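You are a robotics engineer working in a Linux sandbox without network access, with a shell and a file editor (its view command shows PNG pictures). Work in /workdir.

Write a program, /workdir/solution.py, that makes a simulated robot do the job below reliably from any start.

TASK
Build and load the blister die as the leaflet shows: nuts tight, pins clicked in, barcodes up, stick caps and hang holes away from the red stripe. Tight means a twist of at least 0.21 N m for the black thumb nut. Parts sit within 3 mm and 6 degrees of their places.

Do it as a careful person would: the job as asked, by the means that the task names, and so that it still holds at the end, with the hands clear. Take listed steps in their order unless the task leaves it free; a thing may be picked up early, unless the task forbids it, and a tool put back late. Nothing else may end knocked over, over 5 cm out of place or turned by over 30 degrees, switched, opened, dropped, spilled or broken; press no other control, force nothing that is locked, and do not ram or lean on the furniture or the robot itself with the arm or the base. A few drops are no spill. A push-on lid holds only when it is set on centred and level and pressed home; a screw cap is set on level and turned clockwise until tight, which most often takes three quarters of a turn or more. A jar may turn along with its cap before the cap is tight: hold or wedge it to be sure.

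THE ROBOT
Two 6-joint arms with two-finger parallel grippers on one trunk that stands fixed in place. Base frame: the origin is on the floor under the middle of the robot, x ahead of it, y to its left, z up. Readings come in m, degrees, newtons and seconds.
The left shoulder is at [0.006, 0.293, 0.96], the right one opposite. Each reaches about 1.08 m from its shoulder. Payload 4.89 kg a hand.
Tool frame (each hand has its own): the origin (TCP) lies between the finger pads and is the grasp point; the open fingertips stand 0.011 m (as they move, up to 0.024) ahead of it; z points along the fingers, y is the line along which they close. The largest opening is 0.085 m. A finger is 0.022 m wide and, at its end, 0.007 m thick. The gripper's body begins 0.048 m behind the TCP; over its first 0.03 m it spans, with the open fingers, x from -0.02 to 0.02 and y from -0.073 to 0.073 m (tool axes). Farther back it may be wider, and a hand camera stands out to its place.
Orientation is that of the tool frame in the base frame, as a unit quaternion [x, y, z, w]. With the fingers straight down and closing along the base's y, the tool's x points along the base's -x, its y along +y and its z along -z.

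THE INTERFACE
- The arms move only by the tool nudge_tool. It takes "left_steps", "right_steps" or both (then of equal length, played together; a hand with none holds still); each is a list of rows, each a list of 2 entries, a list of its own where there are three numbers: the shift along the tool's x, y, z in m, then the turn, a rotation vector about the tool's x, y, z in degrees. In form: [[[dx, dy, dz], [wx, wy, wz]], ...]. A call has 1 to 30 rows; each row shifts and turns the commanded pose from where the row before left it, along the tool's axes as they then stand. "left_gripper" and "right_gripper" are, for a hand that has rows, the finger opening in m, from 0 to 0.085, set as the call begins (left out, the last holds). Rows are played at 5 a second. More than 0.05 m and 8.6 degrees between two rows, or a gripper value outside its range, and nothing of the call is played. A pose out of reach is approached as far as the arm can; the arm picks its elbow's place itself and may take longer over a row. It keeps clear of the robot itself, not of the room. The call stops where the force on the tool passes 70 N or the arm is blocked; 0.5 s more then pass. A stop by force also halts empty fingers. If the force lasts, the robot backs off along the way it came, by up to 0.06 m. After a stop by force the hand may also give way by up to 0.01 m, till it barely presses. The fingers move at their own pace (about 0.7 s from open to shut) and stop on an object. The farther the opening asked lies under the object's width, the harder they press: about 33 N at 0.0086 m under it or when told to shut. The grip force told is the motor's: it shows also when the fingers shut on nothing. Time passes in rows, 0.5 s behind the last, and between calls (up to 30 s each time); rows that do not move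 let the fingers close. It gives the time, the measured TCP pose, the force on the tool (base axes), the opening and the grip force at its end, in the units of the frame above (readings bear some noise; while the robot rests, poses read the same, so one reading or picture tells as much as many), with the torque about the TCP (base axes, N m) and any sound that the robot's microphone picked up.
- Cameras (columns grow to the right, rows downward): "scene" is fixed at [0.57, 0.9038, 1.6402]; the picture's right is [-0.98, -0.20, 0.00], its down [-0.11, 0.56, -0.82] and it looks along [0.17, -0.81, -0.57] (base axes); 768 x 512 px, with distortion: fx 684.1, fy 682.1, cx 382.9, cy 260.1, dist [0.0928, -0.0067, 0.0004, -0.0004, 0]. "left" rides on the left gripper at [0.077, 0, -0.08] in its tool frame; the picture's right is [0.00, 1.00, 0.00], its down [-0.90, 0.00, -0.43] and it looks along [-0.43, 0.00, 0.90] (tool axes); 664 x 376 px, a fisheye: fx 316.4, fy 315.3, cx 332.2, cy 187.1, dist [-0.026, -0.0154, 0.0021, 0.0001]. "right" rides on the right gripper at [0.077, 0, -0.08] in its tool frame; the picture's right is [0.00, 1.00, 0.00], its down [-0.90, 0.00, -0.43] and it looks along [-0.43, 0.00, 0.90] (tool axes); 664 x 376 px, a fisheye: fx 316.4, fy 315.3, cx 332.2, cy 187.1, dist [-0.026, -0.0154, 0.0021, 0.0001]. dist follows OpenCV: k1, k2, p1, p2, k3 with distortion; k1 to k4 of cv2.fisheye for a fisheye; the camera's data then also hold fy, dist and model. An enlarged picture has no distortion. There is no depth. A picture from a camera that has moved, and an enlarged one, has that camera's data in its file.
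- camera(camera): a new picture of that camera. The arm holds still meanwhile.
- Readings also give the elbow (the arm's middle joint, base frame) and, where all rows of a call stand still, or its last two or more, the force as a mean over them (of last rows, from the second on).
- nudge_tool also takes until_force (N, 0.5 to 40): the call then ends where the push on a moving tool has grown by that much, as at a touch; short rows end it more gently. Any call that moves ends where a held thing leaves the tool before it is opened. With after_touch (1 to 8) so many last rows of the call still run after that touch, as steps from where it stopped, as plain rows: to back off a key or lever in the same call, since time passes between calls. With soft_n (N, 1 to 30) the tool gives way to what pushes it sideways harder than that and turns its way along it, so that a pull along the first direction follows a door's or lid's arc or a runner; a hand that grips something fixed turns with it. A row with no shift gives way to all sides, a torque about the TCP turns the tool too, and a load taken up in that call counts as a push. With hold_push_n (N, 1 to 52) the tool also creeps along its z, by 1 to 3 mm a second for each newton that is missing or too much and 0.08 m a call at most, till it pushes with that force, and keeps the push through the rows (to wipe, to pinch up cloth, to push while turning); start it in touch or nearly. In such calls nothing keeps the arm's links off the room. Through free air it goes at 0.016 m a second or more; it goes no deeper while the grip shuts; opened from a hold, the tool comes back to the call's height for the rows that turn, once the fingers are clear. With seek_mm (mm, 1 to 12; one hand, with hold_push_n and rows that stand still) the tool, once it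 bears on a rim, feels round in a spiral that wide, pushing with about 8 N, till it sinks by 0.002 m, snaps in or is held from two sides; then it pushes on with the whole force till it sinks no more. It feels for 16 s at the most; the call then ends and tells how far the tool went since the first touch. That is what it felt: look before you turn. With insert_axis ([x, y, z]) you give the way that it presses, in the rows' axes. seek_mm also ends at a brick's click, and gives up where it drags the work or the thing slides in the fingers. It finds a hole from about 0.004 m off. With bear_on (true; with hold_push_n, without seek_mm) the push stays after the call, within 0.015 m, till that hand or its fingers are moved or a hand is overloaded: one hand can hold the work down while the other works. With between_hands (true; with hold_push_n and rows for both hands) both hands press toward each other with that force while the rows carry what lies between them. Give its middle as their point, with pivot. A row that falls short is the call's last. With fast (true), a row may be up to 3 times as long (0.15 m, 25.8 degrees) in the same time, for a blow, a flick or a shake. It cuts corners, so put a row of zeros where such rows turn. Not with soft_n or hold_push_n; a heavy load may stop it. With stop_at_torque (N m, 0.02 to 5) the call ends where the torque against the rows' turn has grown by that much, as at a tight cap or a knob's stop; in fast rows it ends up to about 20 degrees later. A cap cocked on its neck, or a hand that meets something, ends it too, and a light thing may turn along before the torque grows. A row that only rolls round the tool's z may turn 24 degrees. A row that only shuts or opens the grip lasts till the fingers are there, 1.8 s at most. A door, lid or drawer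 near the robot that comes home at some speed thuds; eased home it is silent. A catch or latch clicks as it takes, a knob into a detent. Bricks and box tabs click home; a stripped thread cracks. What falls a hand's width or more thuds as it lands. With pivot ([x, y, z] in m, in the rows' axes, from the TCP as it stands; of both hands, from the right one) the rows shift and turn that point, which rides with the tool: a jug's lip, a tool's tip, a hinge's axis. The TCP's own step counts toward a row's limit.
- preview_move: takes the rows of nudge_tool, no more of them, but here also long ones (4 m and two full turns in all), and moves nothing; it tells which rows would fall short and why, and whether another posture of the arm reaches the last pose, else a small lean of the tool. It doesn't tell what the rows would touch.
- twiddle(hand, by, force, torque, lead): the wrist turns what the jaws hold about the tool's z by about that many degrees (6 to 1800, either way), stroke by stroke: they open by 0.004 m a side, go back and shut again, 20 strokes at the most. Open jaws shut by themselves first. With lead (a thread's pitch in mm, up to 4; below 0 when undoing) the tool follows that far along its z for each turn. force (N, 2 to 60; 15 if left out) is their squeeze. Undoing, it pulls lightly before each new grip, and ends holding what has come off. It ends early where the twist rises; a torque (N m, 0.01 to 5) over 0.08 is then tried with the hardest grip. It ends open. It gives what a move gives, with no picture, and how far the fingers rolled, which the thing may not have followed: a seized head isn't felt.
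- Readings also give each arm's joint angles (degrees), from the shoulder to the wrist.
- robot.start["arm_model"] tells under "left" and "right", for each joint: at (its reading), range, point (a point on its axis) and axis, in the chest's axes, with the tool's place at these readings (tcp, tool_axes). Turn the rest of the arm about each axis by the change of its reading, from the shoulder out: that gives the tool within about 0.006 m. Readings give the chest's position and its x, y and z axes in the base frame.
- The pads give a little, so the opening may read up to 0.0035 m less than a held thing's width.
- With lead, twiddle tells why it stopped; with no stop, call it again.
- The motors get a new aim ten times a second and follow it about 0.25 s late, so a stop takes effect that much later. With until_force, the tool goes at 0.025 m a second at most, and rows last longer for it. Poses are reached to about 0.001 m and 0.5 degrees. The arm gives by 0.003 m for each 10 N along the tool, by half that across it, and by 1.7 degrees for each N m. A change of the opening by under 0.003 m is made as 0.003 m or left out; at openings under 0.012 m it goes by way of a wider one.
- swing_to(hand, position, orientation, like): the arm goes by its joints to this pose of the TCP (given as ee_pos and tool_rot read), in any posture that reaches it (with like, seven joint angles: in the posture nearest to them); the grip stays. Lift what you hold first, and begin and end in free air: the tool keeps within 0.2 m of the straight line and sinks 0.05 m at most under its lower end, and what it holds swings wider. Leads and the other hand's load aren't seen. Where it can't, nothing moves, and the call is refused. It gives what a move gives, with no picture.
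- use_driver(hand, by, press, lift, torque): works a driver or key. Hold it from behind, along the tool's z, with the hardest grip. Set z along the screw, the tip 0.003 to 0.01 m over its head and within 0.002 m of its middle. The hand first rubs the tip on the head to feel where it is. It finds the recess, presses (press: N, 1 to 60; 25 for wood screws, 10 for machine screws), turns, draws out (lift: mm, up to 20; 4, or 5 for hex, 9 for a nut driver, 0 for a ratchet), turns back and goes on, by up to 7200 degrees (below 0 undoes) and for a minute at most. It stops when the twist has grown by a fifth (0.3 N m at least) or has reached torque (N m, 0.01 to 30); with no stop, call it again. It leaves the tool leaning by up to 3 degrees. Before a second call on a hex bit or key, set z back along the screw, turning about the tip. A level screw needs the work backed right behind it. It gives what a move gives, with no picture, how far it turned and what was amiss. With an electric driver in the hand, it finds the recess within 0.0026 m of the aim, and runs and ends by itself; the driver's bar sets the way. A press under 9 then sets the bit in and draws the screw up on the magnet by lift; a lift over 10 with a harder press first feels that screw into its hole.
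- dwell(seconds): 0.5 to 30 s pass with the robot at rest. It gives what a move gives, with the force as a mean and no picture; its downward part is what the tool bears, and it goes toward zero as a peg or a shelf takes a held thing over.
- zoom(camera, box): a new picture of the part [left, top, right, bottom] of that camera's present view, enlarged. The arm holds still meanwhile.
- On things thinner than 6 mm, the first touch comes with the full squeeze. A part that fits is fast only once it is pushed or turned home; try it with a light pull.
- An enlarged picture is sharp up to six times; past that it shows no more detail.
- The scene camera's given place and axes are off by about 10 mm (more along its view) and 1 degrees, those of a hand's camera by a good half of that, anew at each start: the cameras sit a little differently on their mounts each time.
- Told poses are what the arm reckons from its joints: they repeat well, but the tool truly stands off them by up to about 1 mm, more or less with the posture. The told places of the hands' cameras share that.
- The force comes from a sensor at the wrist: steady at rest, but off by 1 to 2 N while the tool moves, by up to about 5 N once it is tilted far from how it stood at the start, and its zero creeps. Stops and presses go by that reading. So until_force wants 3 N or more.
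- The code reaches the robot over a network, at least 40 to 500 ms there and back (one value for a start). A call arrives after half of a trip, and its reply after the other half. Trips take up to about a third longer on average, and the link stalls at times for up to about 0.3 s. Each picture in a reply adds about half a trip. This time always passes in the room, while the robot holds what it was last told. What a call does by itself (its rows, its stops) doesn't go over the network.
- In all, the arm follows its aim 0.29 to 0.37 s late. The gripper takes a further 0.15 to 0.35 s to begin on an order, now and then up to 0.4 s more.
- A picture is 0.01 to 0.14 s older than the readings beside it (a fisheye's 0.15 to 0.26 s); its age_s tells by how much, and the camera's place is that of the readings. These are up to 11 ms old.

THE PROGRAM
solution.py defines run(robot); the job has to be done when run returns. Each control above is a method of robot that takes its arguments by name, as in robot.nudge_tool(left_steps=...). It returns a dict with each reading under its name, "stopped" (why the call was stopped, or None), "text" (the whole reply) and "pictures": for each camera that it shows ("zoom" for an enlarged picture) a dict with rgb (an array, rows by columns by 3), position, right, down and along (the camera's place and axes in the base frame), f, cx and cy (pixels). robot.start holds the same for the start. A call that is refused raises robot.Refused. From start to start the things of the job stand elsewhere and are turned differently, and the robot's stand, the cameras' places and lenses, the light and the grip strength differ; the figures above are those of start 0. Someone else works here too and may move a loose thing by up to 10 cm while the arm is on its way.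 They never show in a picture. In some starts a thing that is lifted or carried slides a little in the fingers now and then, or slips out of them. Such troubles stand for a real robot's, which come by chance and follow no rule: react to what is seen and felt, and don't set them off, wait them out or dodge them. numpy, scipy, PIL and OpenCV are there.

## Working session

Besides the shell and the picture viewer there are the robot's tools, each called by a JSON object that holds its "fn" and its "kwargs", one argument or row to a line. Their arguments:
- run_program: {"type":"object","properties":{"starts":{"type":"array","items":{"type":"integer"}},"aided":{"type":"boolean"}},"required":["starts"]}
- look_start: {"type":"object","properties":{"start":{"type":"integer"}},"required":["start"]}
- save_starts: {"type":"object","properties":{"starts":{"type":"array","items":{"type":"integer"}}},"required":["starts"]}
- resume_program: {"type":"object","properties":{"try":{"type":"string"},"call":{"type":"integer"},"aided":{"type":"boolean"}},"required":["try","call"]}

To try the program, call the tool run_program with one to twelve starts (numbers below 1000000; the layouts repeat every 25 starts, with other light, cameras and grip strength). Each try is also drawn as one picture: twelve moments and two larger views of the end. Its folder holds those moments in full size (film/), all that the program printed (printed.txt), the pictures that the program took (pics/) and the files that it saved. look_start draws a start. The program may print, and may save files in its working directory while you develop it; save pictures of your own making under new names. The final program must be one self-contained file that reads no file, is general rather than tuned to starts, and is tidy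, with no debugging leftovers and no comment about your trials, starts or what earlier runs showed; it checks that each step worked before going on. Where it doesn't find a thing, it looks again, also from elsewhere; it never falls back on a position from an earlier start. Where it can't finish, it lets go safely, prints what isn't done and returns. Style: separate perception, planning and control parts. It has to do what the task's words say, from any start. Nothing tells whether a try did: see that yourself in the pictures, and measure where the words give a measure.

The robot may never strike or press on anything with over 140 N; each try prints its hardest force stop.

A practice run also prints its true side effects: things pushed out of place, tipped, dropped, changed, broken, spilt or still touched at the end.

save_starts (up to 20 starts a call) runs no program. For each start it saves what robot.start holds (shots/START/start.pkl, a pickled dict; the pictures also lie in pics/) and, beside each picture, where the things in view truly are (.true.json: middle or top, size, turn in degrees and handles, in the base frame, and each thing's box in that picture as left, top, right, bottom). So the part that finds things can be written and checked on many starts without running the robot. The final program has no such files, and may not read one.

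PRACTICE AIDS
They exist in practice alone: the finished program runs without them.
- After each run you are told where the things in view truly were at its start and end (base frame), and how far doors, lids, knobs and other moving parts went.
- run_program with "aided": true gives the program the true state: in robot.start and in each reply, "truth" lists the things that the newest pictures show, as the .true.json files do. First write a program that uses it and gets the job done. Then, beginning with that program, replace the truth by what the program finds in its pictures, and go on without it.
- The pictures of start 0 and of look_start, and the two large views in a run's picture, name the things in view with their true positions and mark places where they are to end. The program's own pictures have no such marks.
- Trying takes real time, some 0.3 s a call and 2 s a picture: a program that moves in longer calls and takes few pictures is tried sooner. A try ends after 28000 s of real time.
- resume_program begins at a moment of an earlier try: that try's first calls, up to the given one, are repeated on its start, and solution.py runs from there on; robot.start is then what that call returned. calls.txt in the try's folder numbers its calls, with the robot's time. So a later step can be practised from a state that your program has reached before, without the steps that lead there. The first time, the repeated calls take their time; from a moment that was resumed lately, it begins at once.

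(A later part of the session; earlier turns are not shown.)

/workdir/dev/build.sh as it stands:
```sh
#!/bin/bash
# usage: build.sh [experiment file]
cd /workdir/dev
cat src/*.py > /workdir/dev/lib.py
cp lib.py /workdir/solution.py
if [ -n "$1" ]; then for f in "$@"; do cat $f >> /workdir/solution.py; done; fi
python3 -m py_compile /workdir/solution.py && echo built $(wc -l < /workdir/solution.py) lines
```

{"fn": "run_program", "kwargs": {
  "starts": [313,311,300,316,318,321],
  "aided": true
}}

```text
start 313: the program ran to its end; ended at 379 s after 285 calls; force stops 0; side effects: none; picture: runs/036_start313/film.png
truly, at the start (base frame, m): nest board middle [0.862, 0.141, 0.765], turned -100.0 degrees; riser bar middle [0.649, 0.167, 0.752], turned 5.0 degrees; trial blister middle [0.664, -0.415, 0.755], turned -76.0 degrees; trial glue stick middle [0.677, -0.74, 0.752], turned 38.0 degrees; trial card middle [0.853, -0.403, 0.758], turned -80.0 degrees; riser bar middle [0.701, 0.025, 0.752], turned -5.0 degrees; trial blister middle [0.629, -0.551, 0.755], turned 164.0 degrees; trial glue stick middle [0.797, -0.641, 0.752], turned -19.0 degrees; trial card middle [0.821, -0.517, 0.758], turned -77.0 degrees; guide pin middle [0.913, -0.142, 0.746], turned 60.0 degrees; guide pin middle [0.601, -0.003, 0.746], turned 72.0 degrees; guide pin middle [0.933, -0.035, 0.746], turned -101.0 degrees; guide pin middle [0.917, -0.271, 0.746], turned -85.0 degrees; guide pin middle [0.711, -0.519, 0.746], turned -83.0 degrees; guide pin middle [0.851, -0.055, 0.746], turned 80.0 degrees; black thumb nut middle [0.705, 0.154, 0.748], turned 136.0 degrees
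truly, at the end (base frame, m): nest board middle [0.812, -0.201, 0.781], turned -90.0 degrees; riser bar middle [0.806, -0.304, 0.764], turned -90.0 degrees; trial blister middle [0.806, -0.236, 0.772], turned -90.0 degrees; trial glue stick middle [0.677, -0.74, 0.752], turned 38.0 degrees; trial card middle [0.853, -0.403, 0.758], turned -80.0 degrees; riser bar middle [0.806, -0.096, 0.764], turned -90.0 degrees; trial blister middle [0.629, -0.551, 0.755], turned 164.0 degrees; trial glue stick middle [0.805, -0.237, 0.772], turned -90.0 degrees; trial card middle [0.821, -0.517, 0.758], turned -77.0 degrees; guide pin middle [0.913, -0.142, 0.746], turned 60.0 degrees; guide pin middle [0.601, -0.003, 0.746], turned 72.0 degrees; guide pin middle [0.933, -0.035, 0.746], turned -101.0 degrees; guide pin middle [0.917, -0.271, 0.746], turned -85.0 degrees; guide pin middle [0.711, -0.519, 0.746], turned -83.0 degrees; guide pin middle [0.851, -0.055, 0.746], turned 80.0 degrees; black thumb nut middle [0.705, 0.154, 0.748], turned 136.0 degrees
! start 0.6 [('ister', [0.8, -35.0, -14.0]), ('stick', [0.8, -36.0, -14.0])]
! shift 3 3.0 [('ister', [1.8, -35.0, -14.0]), ('stick', [3.8, -36.0, -14.0])]
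! shift -3 0.0 [('ister', [1.8, -35.0, -14.0]), ('stick', [0.8, -35.0, -14.0])]
! shift -3 -2.6 [('ister', [0.8, -35.0, -14.0]), ('stick', [-2.2, -35.0, -14.0])]
! shift 3 0.2 [('ister', [0.8, -35.0, -14.0]), ('stick', [0.8, -35.0, -14.0])]
! shift 2 1.5 [('ister', [0.8, -35.0, -14.0]), ('stick', [1.8, -35.0, -14.0])]
! shift -2 -1.0 [('ister', [0.8, -35.0, -14.0]), ('stick', [-0.2, -36.0, -14.0])]

start 311: the program ran to its end; ended at 379 s after 300 calls; force stops 0; side effects: none; picture: runs/036_start311/film.png
truly, at the start (base frame, m): nest board middle [0.894, 0.079, 0.765], turned -87.0 degrees; riser bar middle [0.633, -0.039, 0.752], turned 27.0 degrees; trial blister middle [0.734, -0.418, 0.755], turned -85.0 degrees; trial glue stick middle [0.715, -0.627, 0.752], turned 108.0 degrees; trial card middle [0.914, -0.387, 0.758], turned -58.0 degrees; riser bar middle [0.703, 0.153, 0.752], turned 12.0 degrees; trial blister middle [0.667, -0.515, 0.755], turned -76.0 degrees; trial glue stick middle [0.72, -0.78, 0.752], turned -8.0 degrees; trial card middle [0.869, -0.534, 0.758], turned -68.0 degrees; guide pin middle [0.583, 0.133, 0.746], turned 10.0 degrees; guide pin middle [0.989, -0.206, 0.746], turned -165.0 degrees; guide pin middle [0.712, -0.311, 0.746], turned 156.0 degrees; guide pin middle [0.927, -0.228, 0.746], turned 5.0 degrees; guide pin middle [0.736, -0.1, 0.746], turned -92.0 degrees; guide pin middle [0.593, -0.182, 0.746], turned 155.0 degrees; black thumb nut middle [0.966, -0.08, 0.748], turned 73.0 degrees
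truly, at the end (base frame, m): nest board middle [0.812, -0.251, 0.781], turned -90.0 degrees; riser bar middle [0.805, -0.146, 0.764], turned 90.0 degrees; trial blister middle [0.806, -0.287, 0.772], turned -89.0 degrees; trial glue stick middle [0.715, -0.627, 0.752], turned 108.0 degrees; trial card middle [0.914, -0.387, 0.758], turned -58.0 degrees; riser bar middle [0.806, -0.355, 0.764], turned -90.0 degrees; trial blister middle [0.667, -0.515, 0.755], turned -76.0 degrees; trial glue stick middle [0.806, -0.288, 0.772], turned -89.0 degrees; trial card middle [0.869, -0.534, 0.758], turned -68.0 degrees; guide pin middle [0.583, 0.133, 0.746], turned 10.0 degrees; guide pin middle [0.989, -0.206, 0.746], turned -165.0 degrees; guide pin middle [0.712, -0.311, 0.746], turned 156.0 degrees; guide pin middle [0.927, -0.228, 0.746], turned 5.0 degrees; guide pin middle [0.736, -0.1, 0.746], turned -92.0 degrees; guide pin middle [0.593, -0.182, 0.746], turned 155.0 degrees; black thumb nut middle [0.966, -0.08, 0.748], turned 73.0 degrees
! start 1.3 [('ister', [-0.4, -35.4, -14.0]), ('stick', [0.6, -36.4, -14.0])]
! shift 3 3.0 [('ister', [0.6, -35.4, -14.0]), ('stick', [2.6, -36.4, -14.0])]
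! shift -3 0.3 [('ister', [0.6, -35.4, -14.0]), ('stick', [-0.4, -36.4, -14.0])]
! shift -3 -2.3 [('ister', [-0.4, -35.4, -14.0]), ('stick', [-3.4, -36.4, -14.0])]
! shift 3 0.3 [('ister', [-0.4, -35.4, -14.0]), ('stick', [-0.4, -36.4, -14.0])]
! shift 2 1.8 [('ister', [-0.4, -35.4, -14.0]), ('stick', [1.6, -36.4, -14.0])]
! shift -2 0.4 [('ister', [-0.4, -35.4, -14.0]), ('stick', [-0.4, -36.4, -14.0])]

start 300: the program ran to its end; ended at 489 s after 313 calls; force stops 0; side effects: none; picture: runs/036_start300/film.png
truly, at the start (base frame, m): nest board middle [0.942, 0.108, 0.765], turned -98.0 degrees; riser bar middle [0.671, 0.084, 0.752], turned -11.0 degrees; trial blister middle [0.755, -0.412, 0.755], turned -88.0 degrees; trial glue stick middle [0.689, -0.732, 0.752], turned 140.0 degrees; trial card middle [0.982, -0.337, 0.758], turned -78.0 degrees; riser bar middle [0.777, 0.095, 0.752], turned -168.0 degrees; trial blister middle [0.72, -0.588, 0.755], turned 18.0 degrees; trial glue stick middle [0.907, -0.65, 0.752], turned 134.0 degrees; trial card middle [0.919, -0.485, 0.758], turned -62.0 degrees; guide pin middle [0.676, -0.031, 0.746], turned 145.0 degrees; guide pin middle [0.787, -0.331, 0.746], turned 34.0 degrees; guide pin middle [0.647, -0.344, 0.746], turned 108.0 degrees; guide pin middle [0.754, -0.106, 0.746], turned -105.0 degrees; guide pin middle [0.729, -0.065, 0.746], turned 152.0 degrees; guide pin middle [0.994, -0.184, 0.746], turned 170.0 degrees; black thumb nut middle [0.797, -0.015, 0.748], turned 172.0 degrees
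truly, at the end (base frame, m): nest board middle [0.862, -0.2, 0.781], turned -90.0 degrees; riser bar middle [0.855, -0.304, 0.764], turned -90.0 degrees; trial blister middle [0.856, -0.236, 0.772], turned -90.0 degrees; trial glue stick middle [0.856, -0.235, 0.772], turned -90.0 degrees; trial card middle [0.982, -0.337, 0.758], turned -78.0 degrees; riser bar middle [0.855, -0.095, 0.764], turned 90.0 degrees; trial blister middle [0.72, -0.588, 0.755], turned 18.0 degrees; trial glue stick middle [0.907, -0.65, 0.752], turned 134.0 degrees; trial card middle [0.919, -0.485, 0.758], turned -62.0 degrees; guide pin middle [0.676, -0.031, 0.746], turned 145.0 degrees; guide pin middle [0.787, -0.331, 0.746], turned 34.0 degrees; guide pin middle [0.647, -0.344, 0.746], turned 108.0 degrees; guide pin middle [0.754, -0.106, 0.746], turned -105.0 degrees; guide pin middle [0.729, -0.065, 0.746], turned 152.0 degrees; guide pin middle [0.994, -0.184, 0.746], turned 170.0 degrees; black thumb nut middle [0.797, -0.015, 0.748], turned 172.0 degrees
! start -0.1 [('ister', [0.1, -37.4, -14.0]), ('stick', [1.1, -36.4, -14.0])]
! shift 3 2.6 [('ister', [1.1, -37.4, -14.0]), ('stick', [3.1, -36.4, -14.0])]
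! shift -3 0.1 [('ister', [1.1, -37.4, -14.0]), ('stick', [1.1, -36.4, -14.0])]
! shift -3 -2.2 [('ister', [1.1, -37.4, -14.0]), ('stick', [-0.9, -36.4, -14.0])]
! shift 3 0.8 [('ister', [1.1, -37.4, -14.0]), ('stick', [2.1, -36.4, -14.0])]
! shift 2 2.6 [('ister', [1.1, -37.4, -14.0]), ('stick', [3.1, -36.4, -14.0])]
! shift -2 0.0 [('ister', [1.1, -37.4, -14.0]), ('stick', [1.1, -36.4, -14.0])]

start 316: the program ran to its end; ended at 467 s after 349 calls; force stops 0; side effects: none; picture: runs/036_start316/film.png
truly, at the start (base frame, m): nest board middle [0.949, 0.133, 0.765], turned -74.0 degrees; riser bar middle [0.681, 0.115, 0.752], turned -17.0 degrees; trial blister middle [0.741, -0.394, 0.755], turned -85.0 degrees; trial glue stick middle [0.738, -0.551, 0.752], turned 106.0 degrees; trial card middle [0.903, -0.406, 0.758], turned -88.0 degrees; riser bar middle [0.756, 0.134, 0.752], turned 5.0 degrees; trial blister middle [0.733, -0.467, 0.755], turned -90.0 degrees; trial glue stick middle [0.707, -0.687, 0.752], turned 134.0 degrees; trial card middle [0.991, -0.546, 0.758], turned -92.0 degrees; guide pin middle [0.688, 0.012, 0.746], turned -1.0 degrees; guide pin middle [0.734, -0.28, 0.746], turned 140.0 degrees; guide pin middle [0.748, -0.076, 0.746], turned -52.0 degrees; guide pin middle [0.64, -0.185, 0.746], turned 129.0 degrees; guide pin middle [0.779, -0.336, 0.746], turned -2.0 degrees; guide pin middle [0.982, -0.483, 0.746], turned 126.0 degrees; black thumb nut middle [0.818, -0.053, 0.748], turned 47.0 degrees
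truly, at the end (base frame, m): nest board middle [0.862, -0.2, 0.781], turned -90.0 degrees; riser bar middle [0.855, -0.305, 0.764], turned -90.0 degrees; trial blister middle [0.856, -0.237, 0.772], turned -90.0 degrees; trial glue stick middle [0.738, -0.551, 0.752], turned 106.0 degrees; trial card middle [0.903, -0.406, 0.758], turned -88.0 degrees; riser bar middle [0.856, -0.097, 0.764], turned -90.0 degrees; trial blister middle [0.733, -0.467, 0.755], turned -90.0 degrees; trial glue stick middle [0.856, -0.238, 0.772], turned -90.0 degrees; trial card middle [0.991, -0.546, 0.758], turned -92.0 degrees; guide pin middle [0.688, 0.012, 0.746], turned -1.0 degrees; guide pin middle [0.734, -0.28, 0.746], turned 140.0 degrees; guide pin middle [0.748, -0.076, 0.746], turned -52.0 degrees; guide pin middle [0.64, -0.185, 0.746], turned 129.0 degrees; guide pin middle [0.779, -0.336, 0.746], turned -2.0 degrees; guide pin middle [0.982, -0.483, 0.746], turned 126.0 degrees; black thumb nut middle [0.818, -0.053, 0.748], turned 47.0 degrees
! start -0.5 [('ister', [0.2, -35.3, -14.0]), ('stick', [-0.8, -36.3, -14.0])]
! shift 3 1.8 [('ister', [0.2, -35.3, -14.0]), ('stick', [1.2, -36.2, -14.0])]
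! shift -3 -1.1 [('ister', [0.2, -35.3, -14.0]), ('stick', [-1.8, -36.3, -14.0])]
! shift -3 -3.1 [('ister', [-0.8, -35.3, -14.0]), ('stick', [-2.8, -36.3, -14.0])]
! shift 3 0.7 [('ister', [-0.8, -35.3, -14.0]), ('stick', [0.2, -36.3, -14.0])]
! shift 2 2.4 [('ister', [0.2, -36.3, -14.0]), ('stick', [2.2, -36.2, -14.0])]
! shift -2 0.6 [('ister', [0.2, -36.3, -14.0]), ('stick', [0.2, -37.3, -14.0])]

start 318: the program ran to its end; ended at 430 s after 321 calls; force stops 0; side effects: none; picture: runs/036_start318/film.png
truly, at the start (base frame, m): nest board middle [1.007, 0.114, 0.765], turned -95.0 degrees; riser bar middle [0.755, 0.174, 0.752], turned 4.0 degrees; trial blister middle [0.811, -0.413, 0.755], turned -70.0 degrees; trial glue stick middle [0.914, -0.647, 0.752], turned 110.0 degrees; trial card middle [0.979, -0.383, 0.758], turned -127.0 degrees; riser bar middle [0.835, 0.111, 0.752], turned -18.0 degrees; trial blister middle [0.803, -0.602, 0.755], turned -11.0 degrees; trial glue stick middle [0.71, -0.657, 0.752], turned -13.0 degrees; trial card middle [0.955, -0.56, 0.758], turned -91.0 degrees; guide pin middle [0.815, -0.324, 0.746], turned -14.0 degrees; guide pin middle [0.7, -0.412, 0.746], turned 57.0 degrees; guide pin middle [1.05, -0.161, 0.746], turned 106.0 degrees; guide pin middle [0.836, 0.002, 0.746], turned -83.0 degrees; guide pin middle [0.814, -0.236, 0.746], turned -85.0 degrees; guide pin middle [0.695, -0.258, 0.746], turned -6.0 degrees; black thumb nut middle [0.759, -0.054, 0.748], turned 175.0 degrees
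truly, at the end (base frame, m): nest board middle [0.912, -0.201, 0.781], turned -90.0 degrees; riser bar middle [0.906, -0.304, 0.764], turned -90.0 degrees; trial blister middle [0.905, -0.237, 0.772], turned -90.0 degrees; trial glue stick middle [0.914, -0.647, 0.752], turned 110.0 degrees; trial card middle [0.981, -0.382, 0.758], turned -124.0 degrees; riser bar middle [0.905, -0.096, 0.764], turned -90.0 degrees; trial blister middle [0.803, -0.602, 0.755], turned -11.0 degrees; trial glue stick middle [0.905, -0.237, 0.772], turned -90.0 degrees; trial card middle [0.955, -0.56, 0.758], turned -91.0 degrees; guide pin middle [0.815, -0.324, 0.746], turned -14.0 degrees; guide pin middle [0.7, -0.412, 0.746], turned 57.0 degrees; guide pin middle [1.05, -0.161, 0.746], turned 106.0 degrees; guide pin middle [0.836, 0.002, 0.746], turned -83.0 degrees; guide pin middle [0.695, -0.258, 0.746], turned -6.0 degrees; black thumb nut middle [0.759, -0.054, 0.748], turned 175.0 degrees; black thumb nut middle [0.7, -0.125, 0.748], turned 6.0 degrees
! start 0.3 [('ister', [0.4, -36.0, -14.0]), ('stick', [0.4, -36.0, -13.0])]
! shift 3 2.7 [('ister', [0.4, -36.0, -14.0]), ('stick', [2.4, -36.0, -13.0])]
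! shift -3 -1.0 [('ister', [0.4, -36.0, -14.0]), ('stick', [-0.6, -35.9, -14.0])]
! shift -3 -3.0 [('ister', [-0.6, -35.9, -14.0]), ('stick', [-2.6, -35.9, -14.0])]
! shift 3 0.1 [('ister', [-0.6, -35.9, -14.0]), ('stick', [0.4, -36.0, -14.0])]
! shift 2 1.8 [('ister', [-0.6, -35.9, -14.0]), ('stick', [1.4, -36.0, -14.0])]
! shift -2 -0.2 [('ister', [-0.6, -35.9, -14.0]), ('stick', [-0.6, -35.9, -14.0])]

start 321: the program ran to its end; ended at 350 s after 292 calls; force stops 0; side effects: none; picture: runs/036_start321/film.png
truly, at the start (base frame, m): nest board middle [0.89, 0.151, 0.765], turned -79.0 degrees; riser bar middle [0.672, 0.066, 0.752], turned 33.0 degrees; trial blister middle [0.728, -0.432, 0.755], turned -159.0 degrees; trial glue stick middle [0.718, -0.544, 0.752], turned -98.0 degrees; trial card middle [0.868, -0.405, 0.758], turned -92.0 degrees; riser bar middle [0.75, 0.13, 0.752], turned 0.0 degrees; trial blister middle [0.886, -0.658, 0.755], turned -88.0 degrees; trial glue stick middle [0.745, -0.607, 0.752], turned 83.0 degrees; trial card middle [0.98, -0.525, 0.758], turned -86.0 degrees; guide pin middle [0.924, -0.064, 0.746], turned -19.0 degrees; guide pin middle [0.974, -0.066, 0.746], turned -50.0 degrees; guide pin middle [1.0, -0.335, 0.746], turned -89.0 degrees; guide pin middle [0.83, -0.485, 0.746], turned -19.0 degrees; guide pin middle [0.656, -0.183, 0.746], turned -95.0 degrees; guide pin middle [0.762, -0.25, 0.746], turned -73.0 degrees; black thumb nut middle [0.8, -0.034, 0.748], turned 162.0 degrees
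truly, at the end (base frame, m): nest board middle [0.862, -0.201, 0.781], turned -90.0 degrees; riser bar middle [0.854, -0.097, 0.764], turned 90.0 degrees; trial blister middle [0.728, -0.432, 0.755], turned -159.0 degrees; trial glue stick middle [0.855, -0.238, 0.772], turned -90.0 degrees; trial card middle [0.868, -0.405, 0.758], turned -92.0 degrees; riser bar middle [0.856, -0.304, 0.764], turned -90.0 degrees; trial blister middle [0.855, -0.237, 0.772], turned -90.0 degrees; trial glue stick middle [0.745, -0.607, 0.752], turned 83.0 degrees; trial card middle [0.98, -0.525, 0.758], turned -86.0 degrees; guide pin middle [0.924, -0.064, 0.746], turned -19.0 degrees; guide pin middle [0.974, -0.066, 0.746], turned -50.0 degrees; guide pin middle [1.0, -0.335, 0.746], turned -89.0 degrees; guide pin middle [0.83, -0.485, 0.746], turned -19.0 degrees; guide pin middle [0.656, -0.183, 0.746], turned -95.0 degrees; guide pin middle [0.762, -0.25, 0.746], turned -73.0 degrees; black thumb nut middle [0.8, -0.034, 0.748], turned 162.0 degrees
! start -0.6 [('stick', [-0.7, -36.3, -14.0]), ('ister', [-0.7, -35.3, -14.0])]
! shift 3 1.9 [('stick', [1.3, -36.3, -14.0]), ('ister', [-0.7, -35.3, -14.0])]
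! shift -3 -1.0 [('stick', [-1.7, -36.3, -14.0]), ('ister', [0.3, -35.3, -14.0])]
! shift -3 -3.1 [('stick', [-3.7, -36.3, -14.0]), ('ister', [-0.7, -35.3, -14.0])]
! shift 3 -0.3 [('stick', [-0.7, -36.3, -14.0]), ('ister', [-0.7, -35.3, -14.0])]
! shift 2 1.2 [('stick', [1.3, -36.3, -14.0]), ('ister', [-0.7, -35.3, -14.0])]
! shift -2 -0.8 [('stick', [-0.7, -36.3, -14.0]), ('ister', [-0.7, -35.3, -14.0])]
```

```bash
cd /workdir/dev; cp -r src snaps/src_036; ./build.sh; awk 'length>120' /workdir/solution.py | wc -l; wc /workdir/solution.py; cat src/00_header.py src/70_control.py src/72_bench.py
```

```text
built 2461 lines
0
  2461  14330 119610 /workdir/solution.py
"""Builds and loads the blister die.

The file has five parts: geometry, perception, planning, control and the job.
Lengths are in metres and angles in degrees, in the robot's base frame.
"""
from contextlib import suppress
from copy import copy
from dataclasses import dataclass, field, replace
from itertools import count, cycle, islice, product

import cv2
import numpy as np
from scipy import ndimage
from scipy.spatial.transform import Rotation


# ----------------------------------------------------------------------------
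# Control: one arm
# ----------------------------------------------------------------------------

class Trouble(Exception):
    """A step went wrong in a way that another attempt may mend."""


class OutOfReach(Trouble):
    """No attempt can succeed while things lie as they do."""


class Arm:
    """One arm with its gripper and camera."""
    ROW_TIME, ROW_SHIFT, ROW_TURN, ROW_ROLL, ROWS = 0.2, 0.048, 8.4, 23.0, 30

    def __init__(self, robot, side):
        self.robot, self.side = robot, side
        self.reach, self.lens = Reach(robot.start, side), Lens(robot.start, side)
        self.reply = robot.start
        self.aim, self.idle, self.sounds = self.pose, self.force, []

    def read(self, name):
        return self.reply[f"{self.side}_{name}"]

    @property
    def pose(self):
        return Pose(np.array(self.read("ee_pos")), Rotation.from_quat(self.read("tool_rot")).as_matrix())

    @property
    def opening(self):
        return self.read("grip_width")

    @property
    def force(self):
        return np.array(self.read("wrist_force"))

    @property
    def twist(self):
        return self.read("ft_torque")[2]

    @property
    def pressing(self):
        return self.read("finger_force") > 1.0 and self.opening > 4 * MM

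    def misses(self, distance, angle):
        """Whether the hand stands off its aim by more than this."""
        return any(np.greater(self.pose.gap(self.aim), (distance, angle)))

    def holds(self):
        """Whether something is in the fingers; a soft part may lose touch with them for a moment."""
        if not self.pressing:
            self.play([], rest=4)
        return self.pressing

    def heard(self, sound):
        return any(sound in line for line in self.sounds)

    def call(self, control, **arguments):
        try:
            reply = getattr(self.robot, control)(**arguments)
        except self.robot.Refused as refusal:
            raise Trouble(f"the robot refused: {refusal}") from refusal
        self.sounds += [line for line in reply["text"].splitlines() if line.startswith("heard")]
        return reply

    def steps(self, poses):
        """The rows that lead from the present aim through these poses, as a call's argument."""
        steps = [a.inv @ b for a, b in zip([self.aim] + poses, poses)]
        return {self.side + "_steps": [[step.p.tolist(), turn_of(step.R).round(6).tolist()] for step in steps]}

    def play(self, poses, opening=None, rest=0, **options):
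        """Runs through the poses, one a row; returns why it was stopped, or None."""
        poses = list(poses)
        poses += (poses[-1:] or [self.aim]) * rest
        while poses:
            batch, poses = poses[:self.ROWS], poses[self.ROWS:]
            arguments = self.steps(batch)
            if opening is not None:
                arguments[self.side + "_gripper"], opening = float(np.clip(opening, 0.0, 0.085)), None
            self.reply = self.call("nudge_tool", **arguments, **options)
            self.aim = batch[-1]
            if self.reply["stopped"] or "hold_push_n" in options:
                self.aim = self.pose
                return self.reply["stopped"]
        return None

    def rows(self, start, waypoints, speed):
        poses = [start]
        for waypoint in waypoints:
            if max(poses[-1].gap(waypoint)) > 1e-5:
                poses += self.reach.line(poses[-1], waypoint, min(self.ROW_SHIFT, speed * self.ROW_TIME), self.ROW_TURN)
        return poses[1:]

    def can_follow(self, waypoints):
        """Whether the robot finds this way within its reach."""
        rows = self.rows(self.aim, waypoints, 1.0)
        rows = rows[::-1 - len(rows) // (self.ROWS + 1)][::-1]
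        return not rows or "every row is in reach" in self.call("preview_move", **self.steps(rows))["text"]

    def move(self, *waypoints, speed=0.24, **options):
        """Moves through free air."""
        if stopped := self.play(self.rows(self.aim, waypoints, speed), **options):
            raise Trouble(f"the {self.side} arm was {stopped}")
        if self.misses(10 * MM, 6.0):
            self.aim = self.pose
            raise Trouble(f"the {self.side} arm fell short of its aim")

    def settle(self, tool, tolerance=0.25 * MM, speed=0.08):
        """Moves to a pose, works off what the joints fall short of it, and notes the force read in free air."""
        self.move(tool, speed=speed, rest=1)
        for _ in range(3):
            miss = self.pose.p - tool.p
            self.aim = self.pose
            if np.linalg.norm(miss * vec(1, 1, 0.4)) < tolerance and self.pose.gap(tool)[1] < 0.2:
                break
            self.move(tool, rest=1)
        self.idle = self.force

    def feel_down(self, tool, force, speed=0.025):
        """Goes down to a pose unless it meets this force first; returns how far above the pose it ended."""
        self.play(self.rows(self.aim, [tool], speed), until_force=force)
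        return self.pose.p[2] - tool.p[2]

    def seek(self, push, width):
        """Presses straight down and feels round for a hole."""
        self.play([], rest=3, hold_push_n=push, seek_mm=width / MM, insert_axis=(self.aim.R.T @ -UP).tolist())

    def rise(self, height):
        """Goes straight up, slowly at first, as far as the arm gets."""
        self.move(self.aim.raised(min(height, 15 * MM)), speed=0.05)
        self.play(self.rows(self.aim, [self.aim.raised(max(0.0, height - 15 * MM))], 0.12), rest=2)
        self.aim = self.pose if self.misses(4 * MM, 1.0) else self.aim

    def set_fingers(self, opening):
        """Gives the fingers more time while the call ends early, as it may when a soft part gives."""
        for rest in (1, 5, 5, 5):
            if not self.play([], opening, rest=rest):
                break

    def roll(self, angle, sink=0.0, **options):
        """Turns about the tool's axis, clockwise from behind, and goes along it by `sink`."""
        rows = max(1, int(np.ceil(abs(angle) / self.ROW_ROLL)))
        shares = np.arange(1, rows + 1) / rows
        return self.play([self.aim @ Pose(UP * sink * t, spin(angle * t)) for t in shares], **options)

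    def look(self, points=None):
        """An enlarged picture round `points`; without them, the widest square one."""
        least = self.lens.size[1] if points is None else 56
        points = (self.aim @ self.lens.mount)(UP) if points is None else points
        reply = self.call("zoom", camera=self.side, box=self.lens.box_round(self.aim, points, least))
        return Picture(reply["pictures"]["zoom"], self.lens, self.opening)

# ----------------------------------------------------------------------------
# Control: both arms at the table, and looking round
# ----------------------------------------------------------------------------

@dataclass(eq=False)
class Load:
    """A part in a hand."""
    part: Part
    grip: Grip
    held: Pose                  # the part's pose in the tool frame
    origin: Pose                # where it was taken from
    target: Site


class Bench:
    """One arm works at a time while the other is parked; the right one builds."""

    def __init__(self, robot):
        self.right, self.left = Arm(robot, "right"), Arm(robot, "left")
        self.reaches = [self.right.reach, self.left.reach]
        self.arm, self.load, self.world = self.right, None, None

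    @staticmethod
    def parking(arm):
        return hand_pose(vec(0.5, -0.5 * arm.reach.sign, 1.05))

    def park(self):
        self.travel(self.parking(self.arm), 0.085)

    def use(self, arm):
        if arm is not self.arm:
            self.park()
            self.arm = arm

    def use_for(self, place):
        self.use(self.left if self.world.die.inv(place)[1] > 0.3 else self.right)

    def body(self, opening=None):
        """The working hand, at least so far open, with its load, in the tool frame."""
        load = [self.load.part.kind.solid.at(self.load.held)] if self.load else []
        return Solid.union([Solid.of(*hand_boxes(max(self.arm.opening, opening or 0))), *load])

    def try_travel(self, tool, opening=None, beyond=()):
        """Takes the working hand to a pose by a clear route that can go on to those `beyond`, if there is one."""
        arm, load = self.arm, self.load
        for waypoints in islice(routes(arm.reach, self.world, self.body(opening), arm.aim, tool, bool(load)), 5):
            if arm.can_follow([*waypoints, *beyond]):
                arm.move(*waypoints, speed=0.14 if load else 0.24, opening=opening, rest=2)
                return True
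        return False

    def travel(self, tool, opening=None):
        if not self.try_travel(tool, opening):
            raise Trouble("there is no clear way for the hand")

    def face(self, target, yaw=0, slant=-10, distance=0.34):
        """Turns the working camera on a place; returns whether it could."""
        tool = view_of(self.arm.reach, self.arm.lens, self.world, target, yaw, slant, distance)
        try:
            return tool is not None and self.try_travel(tool, 0.085)
        except Trouble:
            return False

    def close_look(self, kind, pose):
        margin = 25 * MM if kind.small else 10 * MM
        return self.arm.look(kind.solid.at(pose).grown(margin * vec(1, 1, 0)).corners)


class Scout:
    """Looks round with the hand cameras and keeps the world up to date."""
    FIRST_VIEWS = [(0.82, -0.2), (0.72, -0.3), (0.8, -0.05), (0.8, -0.45), (0.65, -0.1)]
    # Views are given by yaw, slant and distance.
    CALIBRATION_VIEWS = [(0, -20, 0.34), (0, 0, 0.23), (80, 0, 0.23), (80, -10, 0.32), (150, 0, 0.28),
                         (-100, -10, 0.32), (-100, 0, 0.23)]
    CLOSE_VIEWS = [(0, 0, 0.22), (100, 0, 0.22), (-100, 0, 0.22), (0, -25, 0.22)]
    ROUND_VIEWS = [(0, -10, 0.3), (100, -10, 0.25), (-100, -10, 0.25)]
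    SEARCH_VIEWS = [(0, -10, 0.26), (100, 5, 0.26), (-100, 5, 0.26)]
    MISFIT = 1.2 * MM           # how far the pictures of a calibrated camera may disagree about the die's place

    def __init__(self, bench):
        self.bench = bench

    @property
    def world(self):
        return self.bench.world

    def survey(self):
        """Calibrates both cameras and maps the table. The die's turn shows best once far views are added."""
        bench = self.bench
        bench.use(bench.right)
        bench.world = World(self.locate_die())
        die, close = self.calibrate(0, 0.0)
        bench.world = World(die)
        right_side = self.sweep([(-130, 0), (-130, -240), (-130, -480), (110, -480), (110, -240), (110, 0)])
        far = [picture for picture in right_side if in_sight(picture, DIE, die) > 0.5]
        die, misfit = calibrate(bench.right.lens, close + far, die, DIE.outline)
        if misfit > self.MISFIT:
            raise Trouble("the near and the far pictures of the base plate don't agree")
        bench.world = World(die)
        bench.use(bench.left)
        left_side = self.sweep([(-130, 400), (-130, 220), (110, 400), (110, 220)])
        bench.left.lens.balance(left_side[0])
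        self.calibrate(-40, 0.03)
        pictures = close + right_side + left_side
        for picture in pictures * 2:
            self.world.observe(picture, LOOSE_KINDS)
            picture.cache.clear()
        self.world.map_backdrop(pictures)

    def locate_die(self):
        left, right = self.bench.left, self.bench.right
        left.move(self.bench.parking(left))
        for x, y in self.FIRST_VIEWS:
            right.move(hand_pose(vec(x, y, 1.04), 0, -10), opening=0.085, rest=2)
            picture = right.look()
            right.lens.balance(picture)
            if die := find_die(picture):
                return die
        raise Trouble("the base plate is not to be seen")

    def calibrate(self, yaw, farther):
        """Finds the working camera's mount, and the die's place, from several looks at the die."""
        arm, die, pictures = self.bench.arm, self.world.die, []
        for turn_on in (0, 25, -25):
            pictures += [arm.look() for view_yaw, slant, distance in self.CALIBRATION_VIEWS
                         if self.bench.face(die(mm(-38, 0, 0)), yaw + turn_on + view_yaw, slant, distance + farther)]
            arm.lens.mount = arm.lens.told
            pose, misfit = calibrate(arm.lens, pictures, die, DIE.outline)
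            if misfit < self.MISFIT:
                return pose, pictures
        raise Trouble(f"the {arm.side} camera's pictures of the base plate don't agree")

    def sweep(self, spots):
        pictures = [self.bench.arm.look() for x, y in spots if self.bench.face(self.world.die(mm(x, y, -12)))]
        if not pictures:
            raise Trouble("the table can't be looked over")
        return pictures

    def scan(self, kind, looks):
        """Looks at places from given views till one more part of a kind is known; returns whether it is."""
        bench, world, examined = self.bench, self.world, []
        wanted = world.missing(kind) - 1
        for spot, view in looks:
            bench.use_for(spot)
            if bench.face(spot, *view):
                picture = bench.arm.look()
                world.observe(picture, PLAIN_KINDS)
                for line in world.unexplained_brass(picture) if kind.family is PIN else []:
                    if world.missing(kind) > wanted and sum(crosses(line, other) for other in examined) < 2:
                        examined.append(line)
                        self.examine(line)
            if world.missing(kind) <= wanted:
                return True
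        return False

    def examine(self, line):
        """Looks closely, from several sides, at what may be a pin on a line of sight."""
        spot = next((point for point in line if self.world.opaque().distance(point) > 4 * MM), line[0])
        region = Solid.of((spot - mm(35, 35, 5), spot + mm(35, 35, 20))).corners
        pictures = [self.bench.arm.look(region) for view in self.CLOSE_VIEWS if self.bench.face(spot, *view)]
        self.world.locate_pin(line, pictures)

    def round_loss(self, kind):
        """The looks at the place where a part of a kind was lost, if one was."""
        lost = self.world.lost.get(kind.family)
        return [] if lost is None else [(vec(*lost[:2], TABLE), view) for view in self.ROUND_VIEWS]

    def search(self, kind):
        """Looks from where one was lost to all over the table, till one more part of a kind is known."""
        near = self.world.lost.get(kind.family, self.world.die.p)
        spots = [self.world.die(mm(x, y, -12)) for x in (-160, -30, 100) for y in range(-540, 460, 140)]
        spots.sort(key=lambda spot: np.linalg.norm(spot - near))
        if not self.scan(kind, self.round_loss(kind) + [(spot, view) for view in self.SEARCH_VIEWS for spot in spots]):
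            raise OutOfReach(f"a {kind.family.name} is not to be found")

    def check_rack(self):
        """Looks where the rack is; each pin that goes in or out may shift it a little."""
        bench, rack = self.bench, self.world.rack
        bench.use(bench.right)
        for view in self.CLOSE_VIEWS:
            if bench.face(rack.pose.p, *view) and self.world.follow_rack(bench.close_look(RACK, rack.pose)):
                return

    def check_board(self):
        bench, board = self.bench, self.world.board
        self.world.follow_board([bench.close_look(BOARD, board.pose) for view in self.CLOSE_VIEWS[:3]
                                 if bench.face(board.pose.p, *view)])

    def miss(self, part):
        """Forgets a part that isn't where it should be, and looks round that place."""
        arm = self.bench.arm
        self.world.forget(part)
        arm.rise(max(0.0, TABLE + 0.09 - arm.aim.p[2]))
        if part.kind is STANDING_PIN:
            self.check_rack()
        if self.world.missing(part.kind) > 0:
            self.scan(part.kind, self.round_loss(part.kind))

    def inspect(self, part):
        """Brings a part's pose up to date from where the hand stands; returns whether it is still there."""
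        picture = self.bench.close_look(part.kind, part.pose)
        fit = self.world.refit(picture, part)
        if fit.sight < 0.4:
            return True
        if fit.share > part.kind.good:
            part.pose, part.grain = fit.pose, self.world.grain(picture, fit.pose)
            return True
        if part.kind is PIN and fit.share > 0.45 and fit.pose.gap(part.pose)[0] < 1.5 * MM:
            return True
        self.miss(part)
        return False

    def sits(self, part):
        """Whether a part is at its noted place; looks from other sides before it says no."""
        for view in [None] + self.CLOSE_VIEWS:
            if view is None or self.bench.face(part.pose.p, *view):
                picture = self.bench.close_look(part.kind, part.pose)
                if part.kind is BLISTER and is_bare_nest(picture, part.pose):
                    return False
                fit = self.world.refit(picture, part)
                distance, angle = fit.pose.gap(part.pose)
                if fit.merit > 0.5 and distance < (5 if part.kind is STICK else 3) * MM and angle < 5:
                    return True
        return False

    def offset(self, part):
        """How far along its length a part lies from its noted place, as seen from where the hand stands."""
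        fit = self.world.refit(self.bench.close_look(part.kind, part.pose), part)
        return part.pose.inv(fit.pose.p)[0] if fit.merit > 0.5 else 0.0

    def confirm(self, *parts):
        """Makes sure that parts are at their noted places."""
        for part in parts:
            self.bench.use_for(part.pose.p)
            if not self.sits(part):
                self.miss(part)
                raise Trouble(f"a {part.kind.name} doesn't sit where it should")
```

```bash
cd /workdir/dev; cat src/75_handling.py
```

```text
# ----------------------------------------------------------------------------
# Control: carrying parts
# ----------------------------------------------------------------------------

class Carrier:
    """Takes parts up, carries them and sets them down."""
    PROBES = 13

    def __init__(self, bench, scout):
        self.bench, self.scout = bench, scout

    @property
    def world(self):
        return self.bench.world

    @property
    def arm(self):
        return self.bench.arm

    def fetch(self, kind, *goals):
        """Gets a part into the right hand so that it can be set at one of the goals."""
        reaches, kinds = self.bench.reaches, [kind] + [STRAY_PIN] * (kind is PIN)
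        upset = [other for other in UPSET_KINDS if other.family is kind]
        if not self.world.loose(*kinds, *upset):
            self.scout.search(kind)
        for _ in range(12):
            if self.world.loose(*upset):
                self.turn_over(self.world.loose(*upset)[0])
                continue
            if not self.world.loose(*kinds):
                raise Trouble(f"a {kind.name} has gone missing")
            targets = [Site.seat(reaches[0], self.world, kind, goal) for goal in goals]
            errand = plan_errand(reaches, self.world, self.world.loose(*kinds), targets)
            if errand is None:
                self.scout.confirm(*self.world.loose_round(self.world.loose(*kinds)))
                raise OutOfReach(f"no {kind.name} can be reached")
            if self.take(*errand):
                if errand[1] in targets:
                    return
                self.lay_down().failed.clear()
        raise OutOfReach(f"no {kind.name} could be taken")

    def turn_over(self, part):
        """Gives an upset part a quarter turn toward the way it should lie."""
        kind = part.kind
        places = islice(table_places(self.world, part, kind.righted, room=28 * MM), 60)
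        self.fetch(kind, *(pose @ kind.release for pose in places))
        pose = self.touch_down()
        self.bench.load.part.kind = kind.righted
        self.let_go((pose @ kind.release.inv).levelled, "loose", step=mm(0, 0, -10)).failed.clear()

    def clear_round_die(self):
        """Moves the parts away that the built die would keep the hands from."""
        for _ in range(8):
            errand = plan_rescue(self.bench.reaches, self.world)
            if errand is None:
                return
            if self.take(*errand):
                self.lay_down().failed.clear()

    def line_up(self, part, target):
        """Hovers over a part and looks again till the plan to take it to `target` holds; None if it no longer does."""
        for looks in range(5):
            transfer = plan_transfer(Site.source(target.reach, self.world, part), target, part.failed)
            if transfer is None:
                return None
            above = transfer.pick.tool.raised(HOVER)
            distance, angle = above.gap(self.arm.aim)
            if looks and distance < 15 * MM and angle < 25:
                return transfer.pick
            if not self.bench.try_travel(above, transfer.pick.grip.width + PLAY, [transfer.pick.tool]):
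                part.failed.append(transfer.pick.grip)
                return None
            if not self.scout.inspect(part):
                return None
        return None

    def take(self, part, target):
        """Takes a part in a grip that gets it to `target`; returns False if it has to be planned anew."""
        self.bench.use(self.bench.right if target.reach is self.bench.right.reach else self.bench.left)
        stance = self.line_up(part, target)
        if stance is None:
            return False
        arm, tool, grip, seen = self.arm, stance.tool, stance.grip, part.pose
        arm.move(tool.raised(HOVER - 10 * MM), opening=grip.width + PLAY)
        arm.settle(tool.raised(LAST_LOOK), 0.5 * MM)
        if not self.scout.inspect(part):
            return False
        if part.pose.gap(seen)[0] > 2.5 * MM or part.pose.gap(seen)[1] > 10:
            arm.rise(HOVER - LAST_LOOK)
            return False
        part.failed.append(grip)
        self.shut_on(part, stance)
        place = stance.pose.p + part.pose.p - seen.p + UP * (arm.pose.p[2] - tool.p[2]) * grip.grounded
        held = replace(grip.tool.inv, p=arm.pose.inv(place) * vec(1, 0, 1) + grip.tool.inv.p * vec(0, 1, 0))
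        origin = stance.pose.shifted(stance.exit * vec(1, 1, 0))
        self.bench.load, part.state = Load(part, grip, held, origin, target), "held"
        self.lift(stance.exit)
        return True

    def lift(self, way_out):
        """Raises the load to the hover; one that would roll if it fell goes away from the table's edge as it rises."""
        arm, kind = self.arm, self.bench.load.part.kind
        if way_out.any():
            arm.move(arm.aim.raised(way_out[2]), arm.aim.shifted(way_out), speed=0.03)
        way = inward_lift(arm.reach, self.world, self.bench.body(), arm.aim) if kind.rolls else None
        if way and arm.can_follow(way):
            arm.move(way[0], speed=0.05)
            arm.move(way[1], speed=0.12, rest=2)
        else:
            arm.rise(HOVER)
        self.check_load()

    def shut_on(self, part, stance):
        arm, grip = self.arm, stance.grip
        arm.feel_down(stance.tool.raised(-1.5 * MM * grip.grounded), 5.0)
        if arm.pose.p[2] > stance.tool.p[2] + 2.5 * MM:
            raise Trouble(f"the fingers met something beside a {part.kind.name}")
        arm.set_fingers(grip.shut)
        if not arm.holds() or grip.exact and abs(arm.opening - grip.width) > max(4 * MM, grip.width / 7):
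            arm.set_fingers(grip.width + PLAY)
            self.scout.miss(part)
            raise Trouble(f"the fingers didn't shut on a {part.kind.name} as they should")

    def check_load(self):
        if not self.arm.holds():
            raise Trouble(f"a {self.bench.load.part.kind.name} has slipped out of the fingers")

    def gauge_load(self):
        """Looks how the load sits in the fingers. A lying pin is too small for that, and is felt into its hole."""
        load, kind = self.bench.load, self.bench.load.part.kind
        if load.grip.exact and kind is not PIN:
            picture = self.bench.close_look(kind, self.arm.aim @ load.held)
            squeeze = self.arm.opening / load.grip.width if kind is BLISTER else 1.0
            load.held = picture.tool.inv @ fit_load(picture, kind, picture.tool @ load.held, squeeze)

    def carry(self, height):
        """Brings the load to `height` over its target; returns its pose there and the tool's."""
        load = self.bench.load
        for stance in islice(load.target.stances(load.grip), 5):
            if self.bench.try_travel(stance.tool.raised(height + 15 * MM), beyond=[stance.tool]):
                self.check_load()
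                self.gauge_load()
                tool = stance.pose @ load.held.inv
                self.arm.settle(tool.raised(height))
                self.check_load()
                return stance.pose, tool
        raise Trouble(f"there is no clear way for a {load.part.kind.name}")

    def find_hole(self, tool, entry, inside, step=1.6 * MM):
        """Lowers a pin from `entry` above a pose, and in steps beside it, till it gets within `inside` of it."""
        across, heights = tool.R[:, 1], {}
        ahead = cross(across, UP)
        while len(heights) < self.PROBES:
            x, y = next_probe(heights)
            aim = tool.shifted((x * ahead + y * across) * step)
            if heights:
                self.arm.move(self.arm.aim.at_height(tool.p[2] + entry), speed=0.05)
                self.arm.settle(aim.raised(entry))
            heights[x, y] = self.arm.feel_down(aim, 4.0, speed=0.015)
            self.check_load()
            if heights[x, y] < inside:
                return True
        return False

    def let_go(self, pose, state, step=None):
        """Opens the fingers, notes the part at `pose`, takes a step in the tool's axes and rises to the hover."""
        load = self.bench.load
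        self.arm.set_fingers(load.grip.width + PLAY)
        load.part.pose, load.part.state, self.bench.load = pose, state, None
        if step is not None:
            self.arm.move(self.arm.aim @ Pose.level(*step), speed=0.02)
        self.arm.rise(HOVER)
        return load.part

    def touch_down(self):
        """Brings the load to its target and lowers it till it stands there; returns its pose."""
        load = self.bench.load
        pose, tool = self.carry(25 * MM)
        if load.target.kind is STANDING_PIN:
            self.find_hole(tool, 11 * MM, 5 * MM)
        elif self.arm.feel_down(tool, 4.0) > (15 if load.part.kind is STRAY_PIN else 9) * MM:
            raise Trouble(f"something lies where a {load.part.kind.name} is to be laid down")
        return pose

    def lay_down(self):
        """Sets the load down at its target as a loose part. A stray pin that was found on end is pushed over."""
        pose, load = self.touch_down(), self.bench.load
        on_end = load.part.kind is STRAY_PIN and load.target.kind is PIN and abs(load.part.pose.R[2, 0]) > 0.9
        load.part.kind = load.target.kind
        return self.let_go(pose.levelled, "loose", step=vec(0, load.grip.width + PLAY, 0) / 2 if on_end else None)

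    def touch(self, part, *without):
        """Sets the shut fingertips on a part's top; returns the tool pose planned, and how far above it they ended."""
        stance = Site.source(self.arm.reach, self.world, part, *without, grips=PRESSES[part.kind]).first_stance()
        if stance is None:
            raise OutOfReach(f"a {part.kind.name} can't be pressed")
        self.bench.travel(stance.tool.raised(30 * MM), 0.0)
        self.arm.settle(stance.tool.raised(9 * MM))
        return stance.tool, self.arm.feel_down(stance.tool.raised(-4 * MM), 4.0, speed=0.012) - 4 * MM

    def leave(self, tool):
        """Takes the fingertips off a part and opens them, so that the camera shows it."""
        self.arm.move(self.arm.aim.at_height(tool.p[2] + 20 * MM), speed=0.05)
        self.arm.move(tool.raised(HOVER), opening=30 * MM, speed=0.1, rest=2)

    def recover(self):
        """After trouble: puts back what the hand still holds, or frees the hand and looks for what it has lost."""
        arm, load = self.arm, self.bench.load
        arm.play([], rest=2)
        if load and arm.holds():
            arm.rise(max(0.0, min(HOVER, TABLE + 0.13 - arm.aim.p[2])))
            aimed_at = load.target.pose.p
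            load.target = Site(arm.reach, self.world, load.part.kind, load.origin, load.part)
            self.lay_down()
            if self.bench.face(aimed_at):
                self.world.observe(arm.look(), PLAIN_KINDS)
            return
        if arm.pressing:
            arm.set_fingers(arm.opening + PLAY)
        self.bench.load = None
        if load:
            load.part.pose = arm.pose @ load.held
            self.scout.miss(load.part)
        elif self.world:
            arm.rise(max(0.0, min(HOVER, TABLE + 0.13 - arm.aim.p[2])))
            self.world.observe(arm.look(), PLAIN_KINDS)

    def free_hand(self):
        """Leaves the hand empty, if need be by setting its load down on whatever lies below."""
        with suppress(Trouble):
            self.recover()
        if load := self.bench.load:
            self.arm.feel_down(self.arm.aim.at_height(TABLE), 4.0)
            self.let_go(self.arm.pose @ load.held, "loose")
```

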